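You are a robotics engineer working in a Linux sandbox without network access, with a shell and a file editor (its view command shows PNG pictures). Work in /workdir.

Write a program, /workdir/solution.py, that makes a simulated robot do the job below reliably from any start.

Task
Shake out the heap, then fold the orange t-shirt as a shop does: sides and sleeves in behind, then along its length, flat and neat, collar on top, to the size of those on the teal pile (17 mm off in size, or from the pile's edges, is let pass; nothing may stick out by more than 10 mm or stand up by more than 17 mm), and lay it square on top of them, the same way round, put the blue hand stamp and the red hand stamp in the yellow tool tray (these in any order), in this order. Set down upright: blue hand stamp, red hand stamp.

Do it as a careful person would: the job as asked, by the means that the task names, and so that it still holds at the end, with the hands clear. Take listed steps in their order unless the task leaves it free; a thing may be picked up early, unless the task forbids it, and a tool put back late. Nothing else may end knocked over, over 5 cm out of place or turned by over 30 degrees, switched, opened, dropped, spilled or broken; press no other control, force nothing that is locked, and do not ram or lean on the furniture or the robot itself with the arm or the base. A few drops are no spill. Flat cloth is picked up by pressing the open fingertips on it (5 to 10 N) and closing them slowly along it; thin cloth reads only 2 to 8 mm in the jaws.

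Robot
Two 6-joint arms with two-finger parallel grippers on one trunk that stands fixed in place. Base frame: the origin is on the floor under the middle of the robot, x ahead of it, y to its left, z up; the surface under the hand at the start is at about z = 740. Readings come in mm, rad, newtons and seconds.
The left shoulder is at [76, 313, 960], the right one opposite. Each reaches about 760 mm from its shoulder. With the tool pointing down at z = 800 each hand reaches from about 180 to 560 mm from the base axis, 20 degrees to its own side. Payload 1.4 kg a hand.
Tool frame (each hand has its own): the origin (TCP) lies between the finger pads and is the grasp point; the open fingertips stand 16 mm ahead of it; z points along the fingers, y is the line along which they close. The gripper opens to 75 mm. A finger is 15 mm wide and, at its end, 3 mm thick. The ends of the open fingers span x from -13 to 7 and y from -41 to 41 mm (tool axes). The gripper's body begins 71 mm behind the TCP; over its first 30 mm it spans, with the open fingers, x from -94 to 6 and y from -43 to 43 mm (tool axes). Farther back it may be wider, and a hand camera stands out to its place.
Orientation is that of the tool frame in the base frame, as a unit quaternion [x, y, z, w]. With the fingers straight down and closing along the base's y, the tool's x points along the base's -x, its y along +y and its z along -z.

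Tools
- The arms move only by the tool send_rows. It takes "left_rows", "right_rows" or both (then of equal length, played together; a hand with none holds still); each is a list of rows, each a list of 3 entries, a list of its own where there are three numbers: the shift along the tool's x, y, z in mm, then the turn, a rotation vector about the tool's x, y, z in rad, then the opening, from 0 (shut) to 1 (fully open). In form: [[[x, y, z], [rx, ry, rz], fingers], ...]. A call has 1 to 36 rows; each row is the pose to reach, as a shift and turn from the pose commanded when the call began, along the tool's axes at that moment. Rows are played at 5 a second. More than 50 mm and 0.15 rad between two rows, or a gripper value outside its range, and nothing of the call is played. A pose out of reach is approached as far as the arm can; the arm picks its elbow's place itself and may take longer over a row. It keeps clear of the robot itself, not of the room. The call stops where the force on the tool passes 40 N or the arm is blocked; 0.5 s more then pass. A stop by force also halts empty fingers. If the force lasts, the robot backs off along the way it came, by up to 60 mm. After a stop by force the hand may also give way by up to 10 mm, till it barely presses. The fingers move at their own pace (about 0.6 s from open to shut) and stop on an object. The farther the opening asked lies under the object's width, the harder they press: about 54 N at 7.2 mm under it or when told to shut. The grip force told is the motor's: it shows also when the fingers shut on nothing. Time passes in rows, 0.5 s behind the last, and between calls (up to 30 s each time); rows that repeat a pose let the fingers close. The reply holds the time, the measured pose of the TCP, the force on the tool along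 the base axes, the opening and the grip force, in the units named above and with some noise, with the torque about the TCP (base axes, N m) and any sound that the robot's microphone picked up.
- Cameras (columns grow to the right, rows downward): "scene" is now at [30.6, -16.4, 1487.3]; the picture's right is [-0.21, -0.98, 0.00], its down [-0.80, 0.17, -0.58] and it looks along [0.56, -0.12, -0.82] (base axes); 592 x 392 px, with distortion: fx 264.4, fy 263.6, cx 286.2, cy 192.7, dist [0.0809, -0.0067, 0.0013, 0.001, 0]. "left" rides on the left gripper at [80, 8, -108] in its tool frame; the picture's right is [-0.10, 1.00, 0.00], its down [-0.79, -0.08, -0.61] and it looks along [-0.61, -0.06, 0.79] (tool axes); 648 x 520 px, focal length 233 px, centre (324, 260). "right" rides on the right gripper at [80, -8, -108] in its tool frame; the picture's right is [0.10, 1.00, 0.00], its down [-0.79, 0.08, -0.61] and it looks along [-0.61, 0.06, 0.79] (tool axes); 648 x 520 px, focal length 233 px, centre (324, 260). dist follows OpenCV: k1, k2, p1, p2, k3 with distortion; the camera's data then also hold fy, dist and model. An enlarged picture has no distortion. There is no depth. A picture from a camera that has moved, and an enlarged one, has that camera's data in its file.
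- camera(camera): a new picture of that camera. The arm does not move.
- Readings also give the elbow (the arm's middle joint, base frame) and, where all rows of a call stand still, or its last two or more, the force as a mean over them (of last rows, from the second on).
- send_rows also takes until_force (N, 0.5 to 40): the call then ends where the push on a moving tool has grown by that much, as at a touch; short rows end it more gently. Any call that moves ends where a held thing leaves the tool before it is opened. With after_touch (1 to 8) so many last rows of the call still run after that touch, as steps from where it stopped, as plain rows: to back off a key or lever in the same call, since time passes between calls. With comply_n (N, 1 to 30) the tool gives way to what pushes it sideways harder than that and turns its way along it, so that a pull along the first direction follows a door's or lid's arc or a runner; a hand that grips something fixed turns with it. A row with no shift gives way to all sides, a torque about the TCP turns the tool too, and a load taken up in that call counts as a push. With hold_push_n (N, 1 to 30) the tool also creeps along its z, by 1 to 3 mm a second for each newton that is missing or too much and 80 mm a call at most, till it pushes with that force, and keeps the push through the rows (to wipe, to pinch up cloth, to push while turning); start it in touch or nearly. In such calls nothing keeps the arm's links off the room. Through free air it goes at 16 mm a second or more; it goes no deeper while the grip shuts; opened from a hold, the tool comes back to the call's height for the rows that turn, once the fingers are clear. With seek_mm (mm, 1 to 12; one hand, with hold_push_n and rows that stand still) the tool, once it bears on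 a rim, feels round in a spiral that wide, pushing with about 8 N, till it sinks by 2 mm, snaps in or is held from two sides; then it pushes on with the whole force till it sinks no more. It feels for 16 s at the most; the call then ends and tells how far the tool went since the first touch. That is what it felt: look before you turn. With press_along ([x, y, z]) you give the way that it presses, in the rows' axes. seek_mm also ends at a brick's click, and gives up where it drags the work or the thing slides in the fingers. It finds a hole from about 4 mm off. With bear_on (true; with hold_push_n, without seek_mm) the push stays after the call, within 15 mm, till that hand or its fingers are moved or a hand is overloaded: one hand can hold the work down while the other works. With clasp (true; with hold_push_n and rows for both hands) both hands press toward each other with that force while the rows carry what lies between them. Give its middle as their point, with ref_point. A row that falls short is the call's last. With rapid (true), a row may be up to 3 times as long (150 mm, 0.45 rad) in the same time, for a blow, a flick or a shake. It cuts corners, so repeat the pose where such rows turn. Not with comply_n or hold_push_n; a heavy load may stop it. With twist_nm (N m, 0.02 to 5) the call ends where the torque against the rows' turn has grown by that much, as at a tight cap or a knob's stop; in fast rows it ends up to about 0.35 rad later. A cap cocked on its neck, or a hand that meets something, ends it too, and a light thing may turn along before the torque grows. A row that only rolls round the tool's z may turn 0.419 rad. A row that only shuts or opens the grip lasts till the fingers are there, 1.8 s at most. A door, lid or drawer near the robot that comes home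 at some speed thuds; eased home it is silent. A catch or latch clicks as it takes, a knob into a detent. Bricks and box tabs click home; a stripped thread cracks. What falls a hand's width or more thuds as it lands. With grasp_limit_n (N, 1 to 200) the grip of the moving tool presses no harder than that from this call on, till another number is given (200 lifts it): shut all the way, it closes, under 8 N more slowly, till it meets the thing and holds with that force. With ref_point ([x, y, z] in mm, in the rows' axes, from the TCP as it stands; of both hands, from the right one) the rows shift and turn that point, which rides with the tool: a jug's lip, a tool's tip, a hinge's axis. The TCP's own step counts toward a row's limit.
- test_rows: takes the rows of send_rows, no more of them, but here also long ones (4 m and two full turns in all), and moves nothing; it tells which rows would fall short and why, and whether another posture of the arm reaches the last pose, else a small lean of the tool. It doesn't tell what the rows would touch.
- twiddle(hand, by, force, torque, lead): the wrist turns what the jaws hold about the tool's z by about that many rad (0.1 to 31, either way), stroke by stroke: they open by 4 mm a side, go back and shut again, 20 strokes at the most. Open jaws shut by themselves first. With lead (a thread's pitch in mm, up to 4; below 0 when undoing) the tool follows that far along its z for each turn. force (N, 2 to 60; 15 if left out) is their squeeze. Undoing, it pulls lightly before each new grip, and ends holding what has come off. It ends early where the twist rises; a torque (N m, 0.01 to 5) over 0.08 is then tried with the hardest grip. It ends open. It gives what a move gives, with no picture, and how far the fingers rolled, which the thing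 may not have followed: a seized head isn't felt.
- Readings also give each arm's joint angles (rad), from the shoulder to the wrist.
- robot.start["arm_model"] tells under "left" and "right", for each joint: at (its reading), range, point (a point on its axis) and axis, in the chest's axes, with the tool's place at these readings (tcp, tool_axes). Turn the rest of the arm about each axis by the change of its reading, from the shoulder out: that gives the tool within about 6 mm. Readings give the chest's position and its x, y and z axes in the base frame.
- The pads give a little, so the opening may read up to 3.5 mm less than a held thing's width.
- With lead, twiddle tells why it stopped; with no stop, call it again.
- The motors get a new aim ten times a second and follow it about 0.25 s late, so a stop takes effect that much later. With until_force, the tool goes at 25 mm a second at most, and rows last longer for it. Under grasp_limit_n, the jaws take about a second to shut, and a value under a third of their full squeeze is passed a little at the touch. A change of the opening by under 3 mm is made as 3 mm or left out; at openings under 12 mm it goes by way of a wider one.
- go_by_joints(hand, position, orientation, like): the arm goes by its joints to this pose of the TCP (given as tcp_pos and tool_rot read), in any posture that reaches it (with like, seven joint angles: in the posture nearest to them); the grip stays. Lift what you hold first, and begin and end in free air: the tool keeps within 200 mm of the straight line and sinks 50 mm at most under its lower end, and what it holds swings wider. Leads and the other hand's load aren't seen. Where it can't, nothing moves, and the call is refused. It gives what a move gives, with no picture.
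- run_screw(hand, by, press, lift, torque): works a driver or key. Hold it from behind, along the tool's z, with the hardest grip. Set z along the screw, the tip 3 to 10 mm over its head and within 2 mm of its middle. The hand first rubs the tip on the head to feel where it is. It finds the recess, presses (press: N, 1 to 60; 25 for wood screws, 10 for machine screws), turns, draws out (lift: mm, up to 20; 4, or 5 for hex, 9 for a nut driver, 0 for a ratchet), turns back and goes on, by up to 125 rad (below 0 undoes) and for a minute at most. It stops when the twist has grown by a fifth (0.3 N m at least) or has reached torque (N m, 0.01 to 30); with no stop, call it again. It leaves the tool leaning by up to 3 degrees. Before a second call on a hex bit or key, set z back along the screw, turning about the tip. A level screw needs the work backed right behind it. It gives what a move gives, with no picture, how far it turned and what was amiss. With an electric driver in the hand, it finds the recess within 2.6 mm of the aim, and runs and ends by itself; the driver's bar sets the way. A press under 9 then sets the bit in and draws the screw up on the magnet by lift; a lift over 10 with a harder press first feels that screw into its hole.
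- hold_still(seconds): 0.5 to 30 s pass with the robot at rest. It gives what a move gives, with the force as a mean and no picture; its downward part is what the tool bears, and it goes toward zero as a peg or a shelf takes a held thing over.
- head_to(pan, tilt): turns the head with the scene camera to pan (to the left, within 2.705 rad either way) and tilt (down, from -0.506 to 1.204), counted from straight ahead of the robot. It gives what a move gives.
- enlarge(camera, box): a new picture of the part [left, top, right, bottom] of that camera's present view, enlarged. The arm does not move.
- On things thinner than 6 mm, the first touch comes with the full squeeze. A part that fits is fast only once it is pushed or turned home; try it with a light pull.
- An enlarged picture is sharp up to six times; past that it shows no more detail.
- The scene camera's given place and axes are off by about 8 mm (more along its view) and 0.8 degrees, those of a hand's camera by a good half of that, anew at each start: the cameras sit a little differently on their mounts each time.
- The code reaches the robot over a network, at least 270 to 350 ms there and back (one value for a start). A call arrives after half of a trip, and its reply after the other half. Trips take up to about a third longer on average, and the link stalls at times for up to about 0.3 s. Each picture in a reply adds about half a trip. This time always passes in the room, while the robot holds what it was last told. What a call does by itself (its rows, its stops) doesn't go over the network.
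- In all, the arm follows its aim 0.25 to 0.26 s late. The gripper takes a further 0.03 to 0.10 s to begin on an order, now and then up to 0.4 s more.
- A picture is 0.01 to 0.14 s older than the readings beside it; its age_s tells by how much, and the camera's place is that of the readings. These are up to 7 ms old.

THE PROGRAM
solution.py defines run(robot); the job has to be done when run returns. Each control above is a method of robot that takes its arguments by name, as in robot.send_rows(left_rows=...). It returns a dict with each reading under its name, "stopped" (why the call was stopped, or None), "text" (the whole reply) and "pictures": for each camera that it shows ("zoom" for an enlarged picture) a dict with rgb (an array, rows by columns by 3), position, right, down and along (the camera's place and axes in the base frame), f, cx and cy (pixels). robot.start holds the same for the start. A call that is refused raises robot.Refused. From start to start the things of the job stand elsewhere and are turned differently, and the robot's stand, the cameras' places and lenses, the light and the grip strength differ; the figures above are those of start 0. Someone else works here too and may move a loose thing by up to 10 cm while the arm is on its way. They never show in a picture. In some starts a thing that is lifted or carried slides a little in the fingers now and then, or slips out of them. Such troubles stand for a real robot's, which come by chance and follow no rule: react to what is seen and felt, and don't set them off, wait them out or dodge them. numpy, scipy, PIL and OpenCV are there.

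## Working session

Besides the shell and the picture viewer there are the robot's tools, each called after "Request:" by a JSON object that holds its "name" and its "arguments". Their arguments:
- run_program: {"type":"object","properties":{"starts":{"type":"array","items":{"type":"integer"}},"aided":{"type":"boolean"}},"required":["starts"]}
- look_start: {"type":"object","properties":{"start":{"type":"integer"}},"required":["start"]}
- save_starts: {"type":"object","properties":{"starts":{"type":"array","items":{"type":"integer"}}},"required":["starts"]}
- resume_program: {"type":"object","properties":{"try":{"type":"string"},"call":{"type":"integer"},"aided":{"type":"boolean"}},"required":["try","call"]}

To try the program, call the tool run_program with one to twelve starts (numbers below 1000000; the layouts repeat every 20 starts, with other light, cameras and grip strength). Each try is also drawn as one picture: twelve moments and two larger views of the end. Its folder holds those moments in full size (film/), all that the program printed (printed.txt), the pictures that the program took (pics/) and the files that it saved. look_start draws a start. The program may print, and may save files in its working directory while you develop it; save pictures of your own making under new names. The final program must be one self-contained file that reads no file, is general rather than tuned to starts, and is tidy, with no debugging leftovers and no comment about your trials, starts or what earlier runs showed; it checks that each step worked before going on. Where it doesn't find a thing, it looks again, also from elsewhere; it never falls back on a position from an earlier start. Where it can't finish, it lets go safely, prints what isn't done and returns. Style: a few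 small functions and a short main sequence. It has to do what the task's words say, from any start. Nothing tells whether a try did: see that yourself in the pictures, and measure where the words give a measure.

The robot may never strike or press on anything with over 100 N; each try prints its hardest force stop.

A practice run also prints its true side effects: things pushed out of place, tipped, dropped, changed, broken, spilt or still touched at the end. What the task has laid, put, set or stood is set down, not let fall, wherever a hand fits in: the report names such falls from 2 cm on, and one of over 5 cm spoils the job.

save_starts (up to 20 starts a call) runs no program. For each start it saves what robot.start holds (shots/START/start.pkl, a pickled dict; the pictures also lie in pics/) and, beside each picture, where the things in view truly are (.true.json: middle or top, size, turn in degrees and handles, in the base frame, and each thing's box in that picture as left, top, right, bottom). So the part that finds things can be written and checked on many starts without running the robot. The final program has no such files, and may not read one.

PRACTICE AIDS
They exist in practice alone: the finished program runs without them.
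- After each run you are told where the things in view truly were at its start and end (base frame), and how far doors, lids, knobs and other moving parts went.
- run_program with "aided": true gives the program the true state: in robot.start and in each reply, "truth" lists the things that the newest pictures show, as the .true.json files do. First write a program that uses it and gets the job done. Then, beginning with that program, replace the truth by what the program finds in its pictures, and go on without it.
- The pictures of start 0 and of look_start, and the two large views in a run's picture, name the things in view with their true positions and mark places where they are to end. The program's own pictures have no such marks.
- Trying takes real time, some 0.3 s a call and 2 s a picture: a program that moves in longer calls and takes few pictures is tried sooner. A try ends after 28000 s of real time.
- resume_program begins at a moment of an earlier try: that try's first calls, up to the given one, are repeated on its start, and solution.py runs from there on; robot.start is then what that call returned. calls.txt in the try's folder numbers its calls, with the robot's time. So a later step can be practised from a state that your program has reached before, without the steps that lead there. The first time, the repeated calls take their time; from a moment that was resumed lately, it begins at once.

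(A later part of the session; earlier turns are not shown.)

```bash
cd /workdir && wc -l src/*.py && cat src/a_core.py
```

```text
  282 src/a_core.py
  266 src/b_see.py
  294 src/c_shake.py
  185 src/d_fold.py
   65 src/dev.py
  152 src/e_stamps.py
   56 src/f_main.py
 1300 total
"""Shake out the orange t-shirt, fold it, lay it on the teal pile and stand both stamps in the tray.

Lengths are in mm. Places are those of the fingertips, in the base frame as the head camera sees it.
"""
import contextlib
import re
from collections import namedtuple

import cv2
import numpy as np
from scipy import ndimage, optimize, stats
from scipy.spatial.transform import Rotation as Rot

SIDE = {"left": 1, "right": -1}
SHOULDER = {"left": np.array([60.0, 300, 960]), "right": np.array([60.0, -300, 960])}
TIP = np.array([-2.0, 0, 16])                   # fingertips in the tool frame
CAMERA = np.array([80.0, 0, -108])              # hand camera in the tool frame
OPEN = 75.0
TABLE, CLOTH, PILE_TOP = 740.0, 744.0, 790.0    # heights
MAT, HANDLE, KNOB = 749.0, 779.0, 786.0         # heights of a stamp's foot, its handle's middle and its knob
TRAY_FLOOR, TRAY_RIM = 753.0, 779.0
PACK, TRAY = (229, 189), (170, 130)             # length and width of a folded shirt and of the tray
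PILE_LAYERS, PILE_AREA = (759, 782), 36100      # heights of the pile's two shirts, area that both cover
WORK_AREA = (170, 790, -420, 260)               # x from, x to, y from, y to
STOCK_AREA = (170, 790, 60, 580)
WHOLE_TABLE = (170, 900, -420, 800)

Goal = namedtuple("Goal", "place turn gap", defaults=(None, None, None))
REST = {"rows": 1}


class Mishap(Exception):
    """A step did not come out as it should."""


def vec(*parts):
    return np.hstack(parts).astype(float)


def unit(v):
    return np.asarray(v, float) / np.linalg.norm(v)


def along(angle):
    return vec(np.cos(angle), np.sin(angle))


def bearing(v):
    return np.arctan2(v[1], v[0])


def leftward(v):
    return vec(-v[1], v[0])


# ---------------------------------------------------------------- what the arms can reach

def leaning(v):
    """Rotation that swings fingers which point down toward v, by |v| rad."""
    return Rot.from_rotvec([v[1], -v[0], 0])


def down(yaw=0.0, lean=(0, 0)):
    return leaning(lean) * Rot.from_euler("z", yaw) * Rot.from_euler("y", np.pi)


def outward(hand, place):
    return unit(place[:2] - SHOULDER[hand][:2])


def posture(hand, place, turn):
    """The room (rad) left to the nearest joint limit, and the places of elbow and wrist joints."""
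    x, y, z = turn.as_matrix().T
    wrist = place - 42 * x - 182.4 * z
    out = vec(outward(hand, wrist), 0)
    side = vec(leftward(out), 0)
    pitch = np.arctan2(z @ out, -z[2])
    knuckle = wrist - 73.7 * (np.sin(pitch) * out - vec(0, 0, np.cos(pitch)))
    root = SHOULDER[hand] + 20 * out
    far, high = (knuckle - root) @ out, (knuckle - root)[2]
    span, upper, fore = np.hypot(far, high), 264.0, 252.2
    bend = np.pi + 0.24 - np.arccos(np.clip((upper**2 + fore**2 - span**2) / (2 * upper * fore), -1, 1))
    lift = np.arctan2(far, high) - np.arccos(np.clip((upper**2 + span**2 - fore**2) / (2 * upper * span), -1, 1))
    level = side - z * (z @ side)
    room = min((514 - span) / 200, 2.0 - abs(bearing(out)), lift + 1.536, 2.06 - lift, 3.054 - bend,
               1.536 - abs(np.pi - pitch - lift - bend), 1.536 - abs(np.arcsin(np.clip(z @ side, -1, 1))),
               2.06 - abs(np.arctan2(level @ x, level @ y)))
    return room, (root + upper * (np.sin(lift) * out + vec(0, 0, np.cos(lift))), knuckle, wrist)


def reachable(hand, place, turn, room=0.04):
    """The turn, leaned away from the shoulder no more than the arm needs to get there."""
    out, best = outward(hand, place), (-9, turn)
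    for lean in np.arange(0, 1.9, 0.02):
        leaned = leaning(lean * out) * turn
        left = posture(hand, place, leaned)[0]
        if left > room:
            return leaned
        best = max(best, (left, leaned), key=lambda option: option[0])
    return best[1]


def pressing(hand, place, turn, force):
    """How far beyond a place the soft joints have to aim, to press down on it with that force and not slide."""
    elbow, knuckle, wrist = posture(hand, place, turn)[1]
    side = vec(leftward(outward(hand, wrist)), 0)
    joints = ((0.003, SHOULDER[hand], (0, 0, 1)), (0.011, SHOULDER[hand], side), (0.024, knuckle, side), (0.064, wrist, unit(wrist - knuckle)))
    swings = [(give / 1000, np.cross(axis, place - pivot)) for give, pivot, axis in joints]
    return -force * sum(give * swing[2] * swing for give, swing in swings) - (0, 0, 2)


def hand_clearance(place, turn):
    """Distance of gripper and hand camera from the robot's base plate and the table."""
    parts = np.array([(*CAMERA, 16), (6, 54, -69, 0), (6, -54, -69, 0), (-94, 43, -71, 0),
                      (-94, -43, -71, 0), (-44, 0, -130, 30), (-44, 0, -166, 30)], float)
    x, _, z = (place + turn.apply(parts[:, :3] - TIP)).T
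    return (np.minimum(np.maximum(x - 175, z - 853), z - TABLE) - parts[:, 3]).min()


def arm_clearance(left, right):
    """Distance between the two arms, each given as (place, turn)."""
    def links(hand, place, turn):
        x, _, z = turn.as_matrix().T
        elbow, knuckle, wrist = posture(hand, place, turn)[1]
        palm = place - 42 * x - 95 * z
        ends = np.array([(elbow, knuckle), (knuckle, wrist), (wrist, palm), (palm, place - 25 * z),
                         (place + 82 * x - 124 * z, place + 30 * x - 110 * z)])
        return ends[:, :1] + (ends[:, 1:] - ends[:, :1]) * np.linspace(0, 1, 8)[:, None]
    radius = vec(75, 85, 60, 25, 30)
    apart = links("left", *left)[:, None, :, None] - links("right", *right)[None, :, None, :]
    return (np.linalg.norm(apart, axis=-1).min((2, 3)) - radius[:, None] - radius).min()


def pinch_options(hand, spot, line, dip):
    """Ways (cost, pose) to stand both fingertips on the table, closing as nearly as may be along the line."""
    place, facing, options = vec(spot, TABLE), bearing(outward(hand, spot)), []
    for skew in np.arange(-1.5, 1.51, 0.1):
        outer = along(bearing(line) + skew)
        yaw = facing + (bearing(outer) - facing) % np.pi - np.pi / 2
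        for lean in (0, 0.25, -0.25, 0.5, -0.5, 0.7):
            turn = reachable(hand, place, down(yaw, lean * along(yaw) - dip * outer), 0.08)
            jaw, clear = turn.apply([0, 1, 0]), hand_clearance(place, turn)
            if posture(hand, place, turn)[0] > 0.07 and abs(jaw[2] * np.sign(jaw[:2] @ outer) + dip) < 0.07 and clear > 5:
                options.append((abs(skew) + 0.3 * abs(lean) + 0.02 * max(0, 35 - clear) + 0.15 * max(0, 20 - clear), (place + (0, 0, 60), turn)))
    if not options:
        raise Mishap("the cloth lies out of reach")
    return sorted(options, key=lambda option: option[0])[:30]


def pinch_turns(rig, spots, dip):
    """For {hand: (spot, closing line)} the turns {hand: turn} that keep the arms apart."""
    left, right = (pinch_options(hand, spots[hand][0] + rig.offset[hand][:2], spots[hand][1], dip) if hand in spots
                   else [(0, rig.reading(hand))] for hand in SIDE)
    _, *poses = min(((a + b + 0.04 * max(0, 25 - arm_clearance(one, two)), one, two) for a, one in left for b, two in right),
                    key=lambda option: option[0])
    return {hand: turn for hand, (_, turn) in zip(SIDE, poses)}


# ---------------------------------------------------------------- moving

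def blend(a, b, share):
    return Goal(a.place + (b.place - a.place) * share,
                a.turn * Rot.from_rotvec((a.turn.inv() * b.turn).as_rotvec() * share), b.gap)


def row_count(a, b, step, swing):
    return max(int(np.ceil(max(np.linalg.norm(a[hand].place - b[hand].place) / step,
                               (a[hand].turn.inv() * b[hand].turn).magnitude() / swing, 1e-6))) for hand in a)


def rows_between(a, b, speed):
    parts = row_count(a, b, 47 * speed, 0.145 * speed)
    return [{hand: blend(a[hand], b[hand], (i + 1) / parts) for hand in a} for i in range(parts)]


class Rig:
    """The robot, moved to absolute fingertip goals, and what has been learned about its cameras."""

    def __init__(self, robot):
        self.robot, self.state = robot, robot.start
        self.offset = {hand: np.zeros(3) for hand in SIDE}      # arm readings less head camera's view
        self.mount = {hand: np.zeros(3) for hand in SIDE}       # error of a hand camera's place
        self.nearer = 0.0                                       # error of the head camera's place along its view
        self.grey = {}                                          # each camera's colour of grey
        self.misses = dict.fromkeys(SIDE, 0)                    # pinches that caught nothing
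        self.aim = {hand: Goal(*self.reading(hand), OPEN) for hand in SIDE}
        self.wish = {hand: self.aim[hand].turn for hand in SIDE}

    def call(self, name, **arguments):
        try:
            reply = getattr(self.robot, name)(**arguments)
        except self.robot.Refused as refusal:
            raise Mishap(f"{name} was refused: {refusal}") from refusal
        if "left_tcp_pos" in reply:
            self.state = reply
        return reply

    def reading(self, hand):
        turn = Rot.from_quat(self.state[hand + "_tool_rot"])
        return self.state[hand + "_tcp_pos"] + turn.apply(TIP), turn

    def place(self, hand):
        return self.reading(hand)[0] - self.offset[hand]

    def goal(self, hand):
        return self.aim[hand].place - self.offset[hand]

    def gap(self, hand):
        return self.state[hand + "_finger_gap"]

    def shifted(self, shift, hands=SIDE, **pace):
        return {**{hand: Goal(self.goal(hand) + shift) for hand in hands}, **pace}

    def start_afresh(self, hand, gap):
        self.aim[hand] = Goal(*self.reading(hand), gap)
        self.wish[hand] = self.aim[hand].turn

    def catch_up(self, hand):
        """In free air: takes up the robot's own aim again, which a stop may have set somewhere else."""
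        if np.linalg.norm(self.place(hand) - self.goal(hand)) > 13:
            note("catch up", hand, self.place(hand) - self.goal(hand))  #dbg
            self.start_afresh(hand, self.aim[hand].gap)

    def plan(self, legs, hands, speed):
        now = {hand: self.aim[hand]._replace(turn=self.wish[hand]) for hand in hands}
        rows = [{hand: self.aim[hand] for hand in hands}]
        for leg in legs:
            end = dict(now)
            for hand in set(leg) & set(hands):
                place, turn, gap = leg[hand]
                end[hand] = Goal(now[hand].place if place is None else place + self.offset[hand],
                                 now[hand].turn if turn is None else turn, now[hand].gap if gap is None else gap)
            count = max(leg.get("rows", 1), row_count(now, end, leg.get("step", 46), 0.145 * speed))
            for i in range(1, count + 1):
                row = {hand: blend(now[hand], end[hand], i / count) for hand in hands}
                rows += rows_between(rows[-1], {hand: goal._replace(turn=reachable(hand, *goal[:2])) for hand, goal in row.items()}, speed)
            now = end
        self.wish.update({hand: now[hand].turn for hand in hands})
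        return rows[1:]

    def send(self, rows, rapid):
        """Plays the rows; gives how many were played, and by how much the last of them fell short."""
        arguments, shut = {"rapid": True} if rapid else {}, [hand for hand in SIDE if self.aim[hand].gap == 0]
        for hand in rows[0]:
            start, back = self.aim[hand].place, self.aim[hand].turn.inv()
            arguments[hand + "_rows"] = [[(back.apply(place - turn.apply(TIP) - start) + TIP).tolist(), (back * turn).as_rotvec().tolist(), gap / OPEN]
                                         for place, turn, gap in (row[hand] for row in rows)]
        reply = self.call("send_rows", **arguments)
        short = re.search(r"\(row (\d+):.*?short by ([\d.]+) mm", reply["text"])
        played = int(short[1]) if short else len(rows)
        self.aim.update(rows[played - 1])
        show(self, list(rows[0]))  #dbg
        if reply["stopped"]:
            for hand in SIDE:
                self.start_afresh(hand, 0 if hand in shut and self.gap(hand) < 25 else min(OPEN, self.gap(hand)))
            raise Mishap(f"a move was {reply['stopped']}")
        if short:
            self.aim.update({hand: Goal(*self.reading(hand), self.aim[hand].gap) for hand in rows[0]})
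        return played, 1 + float(short[2]) if short else 0

    def move(self, *legs, rapid=False):
        """Goes through the legs: {hand: Goal}, with "step" (mm a row) or "rows" (at least) for the pace."""
        hands, speed, shortfall = [hand for hand in SIDE if any(hand in leg for leg in legs)], 3 if rapid else 1, 0
        rows = self.plan(legs, hands, speed)
        while rows:
            rows = rows_between({hand: self.aim[hand] for hand in hands}, rows[0], speed) + rows[1:]
            played, short = self.send(rows[:36], rapid)
            rows, shortfall = rows[played:], shortfall + (short and 6 + short)
            if shortfall > 36:
                self.wish.update({hand: self.aim[hand].turn for hand in hands})
                raise Mishap("a place is out of the arm's reach")


def parked(hand):
    place = vec(305, SIDE[hand] * 400, 965) if hand == "right" else vec(310, 540, 965)
    return Goal(place, down(bearing(outward(hand, place)), 0.3 * outward(hand, place)), OPEN)


def park(rig, hands=SIDE):
    rig.move({hand: parked(hand) for hand in hands})
```

```bash
cd /workdir && cat src/b_see.py
```

```text
# ---------------------------------------------------------------- seeing

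COLOURS = {     # tests on log(red / green) and log(green / blue)
    "orange": lambda a, b: (a > 0.25) & (a > b) & (a < 0.9) & (b > 0.03),
    "teal": lambda a, b: (a < -0.25) & (b > -0.22) & (b < 0.15),
    "yellow": lambda a, b: (b > 0.9) & (a > 0) & (a < 0.45),
    "blue": lambda a, b: (a < -0.15) & (b < -0.25),
    "red": lambda a, b: (a > 0.45) & (b < 0.4 * a),
}


def log_colour(rgb):
    light = np.log(cv2.GaussianBlur(rgb.astype(np.float32), (0, 0), 0.8) + 4)
    return light[..., :2] - light[..., 1:], light[..., 1]


def grey_of(rgb):
    tint, light = log_colour(rgb)
    return np.median(tint[(np.abs(tint).max(-1) < 0.25) & (light > np.percentile(light, 30))], 0)


def project(picture, points):
    ray = np.asarray(points, float) - picture["position"]
    depth = np.maximum(ray @ picture["along"], 1e-3)
    x, y = ray @ picture["right"] / depth, ray @ picture["down"] / depth
    if picture.get("dist") is not None:
        (k1, k2, p1, p2, k3), r = picture["dist"], x * x + y * y
        gain = 1 + k1 * r + k2 * r**2 + k3 * r**3
        x, y = x * gain + 2 * p1 * x * y + p2 * (r + 2 * x * x), y * gain + p1 * (r + 2 * y * y) + 2 * p2 * x * y
    return np.stack([picture["cx"] + picture["f"] * x, picture["cy"] + picture.get("fy", picture["f"]) * y], -1)


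def largest(mask):
    count, labels, sizes, _ = cv2.connectedComponentsWithStats(mask.astype(np.uint8))
    return labels == 1 + sizes[1:, cv2.CC_STAT_AREA].argmax() if count > 1 else mask


class Map:
    """A picture as seen from above on the plane at height z; rows run along x and columns along y."""
    CELL = 1.5

    def __init__(self, picture, area, z):
        self.picture, self.origin, self.z = picture, vec(area[0], area[2]), z
        self.xy = np.stack(np.meshgrid(np.arange(*area[:2], self.CELL), np.arange(*area[2:], self.CELL), indexing="ij"), -1)
        self.pixel = project(picture, np.dstack([self.xy, np.full(self.xy.shape[:2], z)])).astype(np.float32)
        self.seen = self.warp(picture.get("free", np.ones(picture["rgb"].shape[:2]))) > 0.5
        tint, light = log_colour(picture["rgb"])
        self.tint, self.light = np.moveaxis(tint - picture["grey"], -1, 0), self.warp(light)

    def warp(self, layer):
        return cv2.remap(layer.astype(np.float32), self.pixel, None, cv2.INTER_LINEAR)

    def mask(self, colour):
        return self.warp(COLOURS[colour](*self.tint)) > 0.5

    def thing(self, colour):
        """The largest patch of that colour, without its holes."""
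        return ndimage.binary_fill_holes(largest(ndimage.binary_opening(self.mask(colour) & self.seen, np.ones((2, 2)))))

    def area(self, mask):
        return mask.sum() * self.CELL**2

    def sample(self, layer, points):
        cells = np.moveaxis((points - self.origin) / self.CELL, -1, 0)
        return ndimage.map_coordinates(layer.astype(np.float32), cells, order=1)

    def outline(self, mask):
        contours = cv2.findContours(mask.astype(np.uint8), cv2.RETR_EXTERNAL, cv2.CHAIN_APPROX_NONE)[0]
        return self.origin + max(contours, key=len)[:, 0, ::-1] * self.CELL


def around(spot, reach):
    return spot[0] - reach, spot[0] + reach, spot[1] - reach, spot[1] + reach


def head_picture(rig, area, heights=(TABLE, PILE_TOP)):
    corners = project(rig.scene, [(x, y, z) for x in area[:2] for y in area[2:] for z in heights])
    size = vec(rig.scene["rgb"].shape[1::-1]) - 1
    box = vec(np.clip(corners.min(0), 0, size), np.clip(corners.max(0), 0, size)).astype(int).tolist()
    picture = rig.call("enlarge", camera="scene", box=box)["pictures"]["zoom"]
    return {**picture, "grey": rig.grey.get("scene"), "position": picture["position"] + rig.nearer * rig.scene["along"]}


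def hand_picture(rig, hand):
    """The hand camera's picture in the head camera's frame, with the part that the gripper leaves free."""
    picture = rig.call("camera", camera=hand)["pictures"][hand]
    turn = rig.reading(hand)[1]
    picture = {**picture, "grey": rig.grey.get(hand), "free": np.ones(picture["rgb"].shape[:2], np.uint8),
               "position": picture["position"] + turn.apply(rig.mount[hand]) - rig.offset[hand]}
    half = rig.gap(hand) / 2
    shapes = [[(x, side * (half + y), z) for x, y, z in ((8, -2, 19), (8, 7, 19), (-14, -2, 19), (12, -3, -72),
                                                         (12, 45, -72), (-40, -3, -72), (-40, 45, -72))] for side in (1, -1)]
    for shape in shapes:
        pixels = project(picture, rig.place(hand) + turn.apply(np.array(shape) - TIP))
        cv2.fillConvexPoly(picture["free"], cv2.convexHull(pixels.astype(np.int32)), 0)
    picture["free"][int(picture["cy"] + 0.3 * picture["f"]):] = 0
    return picture


def fingertip_pixel(picture, expected):
    """The point of the dark finger that reaches up into the picture near the expected pixel."""
    left, top = np.round(expected).astype(int) - 28
    patch = cv2.GaussianBlur(picture["rgb"].max(-1).astype(np.float32), (0, 0), 0.8)[top:top + 74, left:left + 57]
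    rows, columns = np.nonzero(largest(patch < np.mean(np.percentile(patch, [8, 75]))))
    return vec(left + columns[rows <= rows.min() + 2].mean(), top + rows.min())


def calibrate_hand(rig, hand):
    """Sets the hand camera's place right by the two fingertips; False where they do not show clearly."""
    picture, turn = hand_picture(rig, hand), rig.reading(hand)[1]
    rig.grey[hand] = grey_of(picture["rgb"][:int(picture["cy"])])
    tips = rig.place(hand) + turn.apply([vec(4, side * (rig.gap(hand) / 2 + 2.5), 16) - TIP for side in (1, -1)])
    seen = [fingertip_pixel(picture, pixel) for pixel in project(picture, tips)]
    fit = optimize.least_squares(lambda shift: (project(picture, tips - shift) - seen).ravel(), np.zeros(3))
    note("tips", hand, fit.x, fit.fun)  #dbg
    if np.abs(fit.fun).max() > 1.6 or np.linalg.norm(fit.x) > 22:
        return False
    rig.mount[hand] += turn.inv().apply(fit.x)
    return True


def aim_head(rig, pan):
    rig.call("head_to", pan=pan, tilt=1.05)
    rig.scene = rig.call("camera", camera="scene")["pictures"]["scene"]


def calibrate(rig):
    """Sets the hand cameras right over bare table, and the head camera's distance by the pile's known size."""
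    hands = list(SIDE)
    for x, y in ((440, 0), (480, -50), (380, 30)):
        if hands:
            rig.move({hand: Goal(vec(x, y + (30 if hand == "left" else -200), 950), down(), OPEN) for hand in hands}, REST)
            hands = [hand for hand in hands if not calibrate_hand(rig, hand)]
    park(rig)
    aim_head(rig, 0.0)
    rig.grey["scene"] = grey_of(head_picture(rig, WORK_AREA)["rgb"])
    pile = look(rig, "teal", PILE_LAYERS, STOCK_AREA)
    scale = np.sqrt(pile.area(pile.shape) / PILE_AREA)
    rig.nearer = np.clip((1 - 1 / scale) * (PILE_TOP - rig.scene["position"][2]) / rig.scene["along"][2], -60, 60)
    note("scale", f"{scale:.3f}", rig.nearer)  #dbg


def look(rig, colour="orange", heights=(CLOTH,), area=WORK_AREA, least=8000):
    """Map with the largest thing of a colour, cut to what it covers at all the heights; else it looks about."""
    for pan in (None, 0.4, -0.4, 0.0):
        if pan is not None:
            area = WHOLE_TABLE
            aim_head(rig, pan)
        picture = head_picture(rig, area)
        views = [Map(picture, area, z) for z in heights]
        view = views[-1]
        view.shape = np.logical_and.reduce([layer.thing(colour) for layer in views])
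        if view.area(view.shape) > least:
            view.edge, view.middle = view.outline(view.shape), view.xy[view.shape].mean(0)
            return view
    raise Mishap(f"nothing {colour} is to be seen")


def shift_seen(rig, hand, view, spot, spread=28, reach=36):
    """How far from the head camera's view the hand camera sees the shirt round the spot, and the share that differs."""
    close = Map(hand_picture(rig, hand), around(spot, 2 * spread + reach), CLOTH)
    border = int(reach / Map.CELL)
    cells = close.xy[border:-border, border:-border]
    weight = np.exp(-((cells - spot)**2).sum(-1) / (2 * spread**2)).astype(np.float32)
    known = close.seen.astype(np.float32)
    agree = cv2.matchTemplate((2 * close.mask("orange").astype(np.float32) - 1) * known,
                              (2 * view.sample(view.shape, cells) - 1) * weight, cv2.TM_CCORR)
    total = cv2.matchTemplate(known, weight, cv2.TM_CCORR)
    differ = np.where(total > 0.3 * weight.sum(), 0.5 - 0.5 * agree / np.maximum(total, 1), 1)
    shifts = (np.moveaxis(np.indices(differ.shape), 0, -1) - border) * Map.CELL
    best = np.unravel_index((differ + 0.03 * (shifts**2).sum(-1) / reach**2).argmin(), differ.shape)
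    note("register", hand, shifts[best], "differ", f"{differ[best]:.3f}", "offset", rig.offset[hand], "hand off spot", rig.place(hand)[:2] - spot - shifts[best])  #dbg
    draw(close, "reg" + hand[0], [spot + shifts[best], rig.place(hand)], [view.edge + shifts[best]], 2)  #dbg
    return shifts[best], differ[best]


def white_print(view):
    """What shows of the badge and the lettering on the shirt's front, in the rows from the cloth's near edge on."""
    redness, band = view.warp(view.tint[0]), np.abs(view.xy[..., 1] - view.middle[1]) < 90
    white = band & (redness < 0.7 * np.median(redness[view.shape])) & (view.light > np.median(view.light[view.shape]) + 0.2)
    rows = np.flatnonzero((view.shape & band).any(1))
    return white[rows[0]:rows[-1]]


def lettering_up(view):
    """Whether the long line of lettering shows beyond the badge, as on a front whose top edge is turned under."""
    white = white_print(view)
    rows = np.flatnonzero(white.sum(1) > 4)
    note("lettering", len(rows) and (white[rows[rows > rows[-1] - 20]].any(0).sum() * Map.CELL, rows[-1] * Map.CELL))  #dbg
    return len(rows) > 0 and rows[-1] * Map.CELL > 30 and white[rows[rows > rows[-1] - 20]].any(0).sum() * Map.CELL > 75


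class Frame:
    """Shirt coordinates: u runs from the collar's peaks toward the hem, v to the left of that."""

    def __init__(self, origin, angle):
        self.origin, self.angle = origin, angle
        self.axes = np.array([along(angle), leftward(along(angle))])

    def at(self, u, v, *z):
        return vec(self.origin + vec(u, v) @ self.axes, *z)

    def local(self, points):
        return (points - self.origin) @ self.axes.T

    def moved(self, u, v, angle=0.0, pivot=0.0):
        """This frame shifted along its own axes and turned about the point u = pivot of its middle line."""
        return Frame(self.at(pivot + u, v) - pivot * along(self.angle + angle), self.angle + angle)

    def span(self, edge, axis, stations):
        """Least and greatest u (axis 0) or v (axis 1) of an outline, at each station of the other coordinate."""
        points = self.local(edge)
        cuts = [points[np.abs(points[:, 1 - axis] - station) < 3, axis] for station in stations]
        if any(len(cut) == 0 for cut in cuts):
            raise Mishap("the shirt does not lie as expected")
        return np.array([(cut.min(), cut.max()) for cut in cuts])

    def fitted(self, edge, stations):
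        """This frame moved onto the outline: midway between its sides at the stations, and to its collar."""
        frame = self
        for _ in range(2):
            slope, middle = stats.theilslopes(frame.span(edge, 1, stations).mean(1), stations, method="joint")[:2]
            frame = frame.moved(0, middle, np.arctan(slope))
            frame = frame.moved(np.mean([frame.span(edge, 0, side * np.arange(30, 71, 5))[:, 0].min() for side in (1, -1)]), 0)
        return frame


def farthest(edge, near, direction, within):
    points = edge[np.linalg.norm(edge - near, axis=1) < within]
    if len(points) == 0:
        raise Mishap("the cloth is not where it was left")
    return points[points @ direction > (points @ direction).max() - 1.5].mean(0)


def find_hem(view):
    """The left and right corner and the outward normal of a far edge that is as long and square as the hem; or None."""
    best = (0.0, None, None)
    deep, wide = np.meshgrid(np.arange(-72, 25, 6.0), np.arange(-180, 181, 6.0), indexing="ij")
    inside, outside = (deep < -10) & (np.abs(wide) < 142), (deep > 10) | (np.abs(wide) > 172)
    corner, points = 1 + 3 * (np.abs(wide) > 110), view.edge[::6]
    for first in points:
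        for second in points[(np.abs(np.linalg.norm(points - first, axis=1) - 305) < 25) & (points[:, 1] < first[1] - 230)]:
            across = unit(first - second)
            cloth = view.sample(view.shape, (first + second) / 2 - deep[..., None] * leftward(across) + wide[..., None] * across)
            score = min(np.average(cloth[inside], weights=corner[inside]), 1 - np.average(cloth[outside], weights=corner[outside]))
            best = max(best, (score, first, second), key=lambda found: found[0])
    score, first, second = best
    note("hem score", f"{score:.3f}", first, second)  #dbg
    if score < 0.93:
        return None
    across = unit(first - second)
    out = -leftward(across)
    return farthest(view.edge, first, unit(out + across), 35), farthest(view.edge, second, unit(out - across), 35), out


def stitched(view, left, right, out):
    """Whether the dark line of the hem's seam runs along both halves of that edge, so that it is not tucked under."""
    depth = np.arange(-45, 16.0)
    cuts = (left + (right - left) * np.linspace(0.08, 0.92, 60)[:, None])[:, None] + depth[:, None] * out
    cuts = cuts + ndimage.gaussian_filter1d(view.sample(view.shape, cuts).sum(1) - 45, 3, mode="nearest")[:, None, None] * out
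    dip = view.sample(view.light, cuts) - (view.sample(view.light, cuts + 4 * out) + view.sample(view.light, cuts - 4 * out)) / 2
    halves = np.median(dip.reshape(2, 30, -1), 1)[:, (depth > -28) & (depth < -8)].min(1)
    note("stitch", (halves * 100).round())  #dbg
    return halves.max() < -0.035
```

```bash
cd /workdir && cat src/c_shake.py
```

```text
# ---------------------------------------------------------------- handling cloth

# A kind of pinch: the jaws' opening, the least gap that means a catch, the heights of the cloth's edge, the press in N,
# how far (rad) the outer finger dips, whether the hand camera can guide it, what the cloth lies on and where to look.
Pinch = namedtuple("Pinch", "gap least heights force dip guided floor area", defaults=(TABLE, WORK_AREA))
AT_EDGE = Pinch(38, 1.2, (CLOTH,), 8, 0.14, True)
AT_SHOULDERS = Pinch(66, 2.9, (CLOTH + 5,), 4, 0.1, True)
AT_PACK = Pinch(56, 4.0, (CLOTH + 12,), 8, 0.16, False)
ANYWHERE = Pinch(56, 1.2, (CLOTH + 10,), 8, 0.0, False, TABLE, WHOLE_TABLE)
OTHER_DIPS = (0, -0.1, 0.11, -0.19)


def press_and_close(rig, view, hand, spot, level, kind):
    """Presses the open fingertips on the spot, guided by the hand's camera where it can see, and closes them slowly."""
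    steep = rig.aim[hand].turn.apply(unit(CAMERA - TIP))[2]

    def miss(trust):
        if kind.guided and trust and steep > 0.27:
            shift, differ = shift_seen(rig, hand, view, spot)
            if differ > 0.25:
                raise Mishap("the cloth is not where it was seen")
            rig.offset[hand][:2] += trust * shift
        return vec(spot - rig.place(hand)[:2], 0)

    sink, rise, error = pressing(hand, vec(spot, level), rig.aim[hand].turn, kind.force), [], miss(steep > 0.6)
    touch = vec(rig.goal(hand)[:2], level)
    for trust in (1, 0.7, 0.6):
        touch += error * (0.8 if rise else 1)
        rig.move(*rise, {hand: Goal(touch + (0, 0, 24))}, {hand: Goal(touch + (0, 0, 9))},
                 {hand: Goal(touch + sink), "step": 5}, REST)
        rig.offset[hand][2] = np.clip(rig.reading(hand)[0][2] - level, -14, 14)
        error = miss(trust)
        touch = vec((rig.goal(hand) - sink)[:2], level)
        if np.linalg.norm(error) < 6 or not kind.guided:
            break
        rise = [{hand: Goal(touch + (0, 0, 28))}]
    for _ in range(3):
        with contextlib.suppress(Mishap):
            closing = [{hand: Goal(touch + sink - (0, 0, 1 - gap / 30), gap=gap)} for gap in np.arange(rig.gap(hand) - 7, 12, -7)]
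            rig.move({hand: Goal(touch + sink), "step": 5}, *closing, {hand: Goal(gap=0)}, REST, {hand: Goal(touch)})
            note("pinched", hand, "miss", error[:2], "z", rig.place(hand)[2], "gap", rig.gap(hand), "offset", rig.offset[hand], "view", steep, "knack", rig.misses[hand])  #dbg
            return
        sink = 0.7 * sink


def hovering(rig, hand, spot, line, turn, kind):
    """The hand's goal just over a spot, with another dip for each pinch that it has missed, and the height of touch."""
    jaw = unit(turn.apply([0, 1, 0])[:2])
    turn = leaning(-OTHER_DIPS[rig.misses[hand] % len(OTHER_DIPS)] * jaw * np.sign(jaw @ line)) * turn
    level = kind.floor + 1 + max(turn.apply([x, y, 0])[2] for x in (-5, 5) for y in (-kind.gap / 2, kind.gap / 2))
    return Goal(vec(spot, level + 26), turn, kind.gap), level


def pinch_with(rig, view, hand, spot, line, turn, kind):
    """One hand's pinch; where it catches too little, it tries once more, farther in."""
    for again in (False, True):
        goal, level = hovering(rig, hand, spot - 6 * again * line, line, turn, kind)
        if again:
            rig.move({hand: Goal(gap=kind.gap)}, rig.shifted(vec(0, 0, 40), [hand], rows=2), {hand: goal}, REST)
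        press_and_close(rig, view, hand, goal.place[:2], level, kind)
        if (0.8 if again else 1) * kind.least < rig.gap(hand) < 20:
            return
        rig.misses[hand] += int(rig.gap(hand) < 1.2)
    raise Mishap(f"the {hand} hand did not get hold of the cloth")


def pinch(rig, choose, kind=AT_EDGE, turns=None):
    """Pinches the cloth up at the {hand: (spot, line toward its edge)} that choose(view) gives; looks anew after misses."""
    for _ in range(3):
        view = look(rig, heights=kind.heights, area=kind.area)
        spots = choose(view)
        chosen = turns or pinch_turns(rig, spots, kind.dip)
        goals = {hand: hovering(rig, hand, *spots[hand], chosen[hand], kind)[0] for hand in spots}
        draw(view, "pinch", [spot for spot, _ in spots.values()]); tell()  #dbg
        try:
            for hand in spots:
                rig.offset[hand][2] = 0
                rig.catch_up(hand)
            rig.move({hand: goal._replace(place=np.maximum(goal.place, (300, -999, 0)) + (0, SIDE[hand] * 60, 120)) for hand, goal in goals.items()},
                     {hand: Goal(goal.place + (0, 0, 64)) for hand, goal in goals.items()}, goals, REST)
            for hand in spots:
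                pinch_with(rig, view, hand, *spots[hand], chosen[hand], kind)
            return
        except Mishap as mishap:
            print("Mishap in pinch:", mishap)  #dbg
            let_go(rig, spots)
    raise Mishap("the cloth could not be pinched up")


def holding(rig):
    return [hand for hand in SIDE if rig.aim[hand].gap == 0 and rig.gap(hand) > 0.5]


def check_hold(rig, hands=SIDE):
    if not set(hands) <= set(holding(rig)):
        raise Mishap("the cloth slipped from the fingers")


def let_go(rig, hands=SIDE):
    """Opens the hands where they are, lifts them off and parks them; arms that hinder each other first move apart."""
    for _ in range(3):
        with contextlib.suppress(Mishap):
            return rig.move({hand: Goal(gap=max(36, rig.aim[hand].gap)) for hand in hands}, REST, rig.shifted(vec(0, 0, 40), hands, rows=2),
                            {hand: Goal(vec(rig.goal(hand)[:2], max(900, rig.goal(hand)[2] + 40))) for hand in hands},
                            {hand: parked(hand) for hand in hands})
        for hand in hands:
            with contextlib.suppress(Mishap):
                rig.move(rig.shifted(vec(0, SIDE[hand] * 60, 10), [hand], rows=3))
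    raise Mishap("the hands cannot get clear")


# ---------------------------------------------------------------- shaking out

def pair(x, y, z, width, turn=0.0, toe=None, **pace):
    """Both hands, so far apart about a middle, on a line that is turned from the y axis."""
    half = vec(leftward(along(turn)) * width / 2, 0)
    return {**{hand: Goal(vec(x, y, z) + side * half, None if toe is None else down(turn / 2 - side * toe))
               for hand, side in SIDE.items()}, **pace}


def left_turned(leg, turn):
    return {**leg, "left": Goal(leg["left"].place, turn)}


def shake(rig, x, y, z, width):
    rig.move(*[pair(x + swing, y, z, width, step=140) for swing in (60, -60, 60, -60, 60, -60, 0)], {"rows": 3}, rapid=True)
    check_hold(rig)


def hang(rig, x, y, z, width, widest):
    """Lifts the held cloth clear, draws it taut and shakes it; gives the distance between the hands."""
    apart = rig.goal("left") - rig.goal("right")
    turn, start = bearing(apart) - np.pi / 2, np.linalg.norm(apart)
    rig.move(rig.shifted(vec(0, 0, 70), rows=3), pair(400, y + 30 * abs(turn), 1000, min(start, width), 0.55 * turn, 0.3),
             pair(x, y, z, width, toe=0.25))
    check_hold(rig)
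    while width < widest:
        width += 30
        rig.move(pair(x, y, z, width), REST)
        pull = sum(side * (rig.goal(hand) - rig.place(hand))[1] for hand, side in SIDE.items())
        if pull > 17:
            width -= pull - 10
            break
    shake(rig, x, y, z, width)
    return width


def lay_down(rig, y, width):
    """Draws the hanging cloth down flat, its lower edge farthest from the robot and in the head camera's sight."""
    rig.move(pair(620, y, 1140, width), pair(545, y, 1030, width, step=140), pair(340, y, 845, width, step=100),
             left_turned(pair(270, y, 770, width, toe=0.7), down(-0.7, (0, -0.4))), rapid=True)


def put_down(rig, y):
    """After a mishap: lays cloth that still hangs from a hand on the table, and parks the hands."""
    if any(rig.place(hand)[2] > 880 for hand in holding(rig)):
        y -= 110 * sum(SIDE[hand] for hand in holding(rig))
        with contextlib.suppress(Mishap):
            rig.move({hand: Goal(vec(np.maximum(rig.goal(hand)[:2], (330, -999)), 1100)) for hand in SIDE}, pair(400, y, 1170, 300, toe=0.25))
            lay_down(rig, y, 300)
    let_go(rig)


def outermost(view, directions):
    """For {hand: direction} the spots just inside the outline's farthest point in that direction that the hand reaches."""
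    def within_reach(hand):
        return view.edge[(np.linalg.norm(view.edge - SHOULDER[hand][:2], axis=1) < 645) & (view.edge[:, 0] > 205)]

    return {hand: (farthest(within_reach(hand), view.middle, out, 999) - 11 * out, out) for hand, out in directions.items()}


def heap_ends(view):
    apart = np.linalg.norm(view.edge[:, None] - view.edge[None], axis=-1)
    ends = sorted(view.edge[list(np.unravel_index(apart.argmax(), apart.shape))], key=lambda end: -end @ vec(0.3, 1))
    return outermost(view, {hand: side * unit(ends[0] - ends[1]) for hand, side in SIDE.items()})


def sleeve_tips(view):
    return outermost(view, {hand: unit(vec(-0.2, side)) for hand, side in SIDE.items()})


def hem_corners(view):
    hem = find_hem(view)
    if not hem:
        raise Mishap("the hem does not lie free")
    across = unit(hem[0] - hem[1])
    return {hand: (corner - 9 * side * across - 9 * hem[2], unit(side * across + 0.3 * hem[2]))
            for (hand, side), corner in zip(SIDE.items(), hem)}


def fetch(rig, y, pile):
    """The nearer hand takes the cloth by its middle, wherever it lies, and lays it out across the lane."""
    def middle(view):
        return view.xy.reshape(-1, 2)[ndimage.distance_transform_edt(view.shape).argmax()]

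    spot = middle(look(rig, area=WHOLE_TABLE))
    hand, side = ("left", 1) if spot[1] > 0 else ("right", -1)
    on_pile = (np.abs(pile.local(spot) - (PACK[0] / 2, 0)) < np.add(PACK, 50) / 2).all()
    kind = ANYWHERE._replace(floor=PILE_TOP, heights=(PILE_TOP + 15,)) if on_pile else ANYWHERE
    pinch(rig, lambda view: {hand: (middle(view), leftward(outward(hand, spot)))}, kind)
    rig.move(rig.shifted(vec(0, 0, 70), [hand], rows=3), {hand: Goal(vec(max(spot[0], 330), spot[1], 1170), down())},
             *[{hand: Goal(vec(380, y + side * v, z))} for v, z in ((-130, 1170), (-110, 1050), (110, 775))])
    let_go(rig)


def turn_round(rig):
    """Lays the held edge down along x and takes it again with the hands exchanged."""
    def turned(y, z, turn):
        return left_turned(pair(440, y, z, 290, turn, 0.3), down(-0.5 * turn, (0, -0.5)))

    def ends(view):
        outs = {hand: unit(vec(side, 0.7)) for hand, side in SIDE.items()}
        return {hand: (farthest(view.edge, left_at[hand], out, 70) - 12 * out, out) for hand, out in outs.items()}

    rig.move(rig.shifted(vec(30, 0, 70), rows=3), pair(420, -130, 1120, 340, 0.0, 0.3), {"rows": 3}, turned(-160, 1080, 0.8),
             turned(-170, 940, 1.2), turned(-95, 830, 1.5), turned(-10, 775, 1.57), turned(0, 760, 1.57))
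    left_at = {"left": rig.place("right")[:2], "right": rig.place("left")[:2]}
    let_go(rig)
    pinch(rig, ends)


def open_up(rig, y, turned):
    """Shakes the held shirt and lays it down, from hold to hold, till it lies on its face with the hem free."""
    tucked = 0
    for _ in range(9):
        lay_down(rig, y, hang(rig, 400, y, 1170, 340, 460))
        view = look(rig)
        draw(view, "laid"); tell()  #dbg
        hem = find_hem(view)
        if hem and not turned and lettering_up(view):
            turn_round(rig)
            turned = True
        elif hem and stitched(view, *hem):
            return let_go(rig)
        elif hem and tucked < 2:
            tucked += 1
        else:
            hand = "left" if farthest(view.edge, view.middle, vec(1, 0), 999)[1] > y else "right"
            let_go(rig, [hand])
            pinch(rig, lambda view: outermost(view, {hand: unit(vec(1, 0.4 * SIDE[hand]))}))
            tucked, turned = 0, False
    raise Mishap("the shirt does not come open")


def lay_flat(rig, lane):
    """Takes the shirt up by its hem and swings it down, collar first, till it lies open; gives its frame, None if face up."""
    def over(u, z, **pace):
        return pair(*lane.at(u, 0), z, 300, lane.angle, **pace)

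    pinch(rig, hem_corners)
    hang(rig, 340, lane.at(170, 0)[1], 1250, 240, 300)
    lane = lane.moved(-np.mean([rig.offset[hand][0] for hand in SIDE]), 0)
    for attempt in range(3):
        if attempt:
            rig.move(over(380, 830), over(200, 1100), over(100, 1250))
            shake(rig, *lane.at(100, 0), 1250, 300)
        rig.move(over(170, 1240), {"rows": 2}, over(-20, 1200, step=100), over(95, 1060, step=110),
                 over(380, 810, step=110), over(418, 758), rapid=True)
        check_hold(rig)
        view = look(rig)
        frame = lane.fitted(view.edge, np.arange(220, 361, 20))
        width = np.median(np.diff(frame.span(view.edge, 1, np.arange(220, 361, 20))))
        length = frame.span(view.edge, 0, vec(-40, 0, 40))[:, 1].max()
        reach = frame.local(view.edge)[:, 1]
        draw(view, "flat", [frame.at(0, 0), frame.at(436, 0), rig.place("left"), rig.place("right")]); tell(); note("flat", frame.origin, frame.angle, "lane", lane.origin, lane.angle, "width", width, "length", length, "sleeves", reach.max(), reach.min(), "area", view.area(view.shape), "white", view.area(white_print(view)))  #dbg
        if view.area(white_print(view)) > 800:
            return None
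        if 305 < width < 345 and length > 400 and min(reach.max(), -reach.min()) > (175 if attempt else 195):
            let_go(rig)
            return frame
    raise Mishap("the shirt does not lie flat")


def lane_beside(pile):
    """The frame in which the shirt is to lie flat: its sleeves between pile and table's edge, its hem within reach."""
    y = np.clip(pile.at(PACK[0] / 2, 0)[1] - 375, -140, -45)
    angle = min(0.3, np.arctan2(-15 - y, 316))
    return Frame(vec(250, y - 104 * np.sin(angle)), angle)


def shake_out(rig, lane):
    """Takes the held shirt to lying flat on its face in the lane; gives its frame."""
    for turned in (False, True):
        if turned:
            let_go(rig)
            pinch(rig, sleeve_tips)
            turn_round(rig)
        open_up(rig, lane.at(104, 0)[1] - 15, turned)
        frame = lay_flat(rig, lane)
        if frame:
            return frame
    raise Mishap("the shirt keeps lying face up")
```

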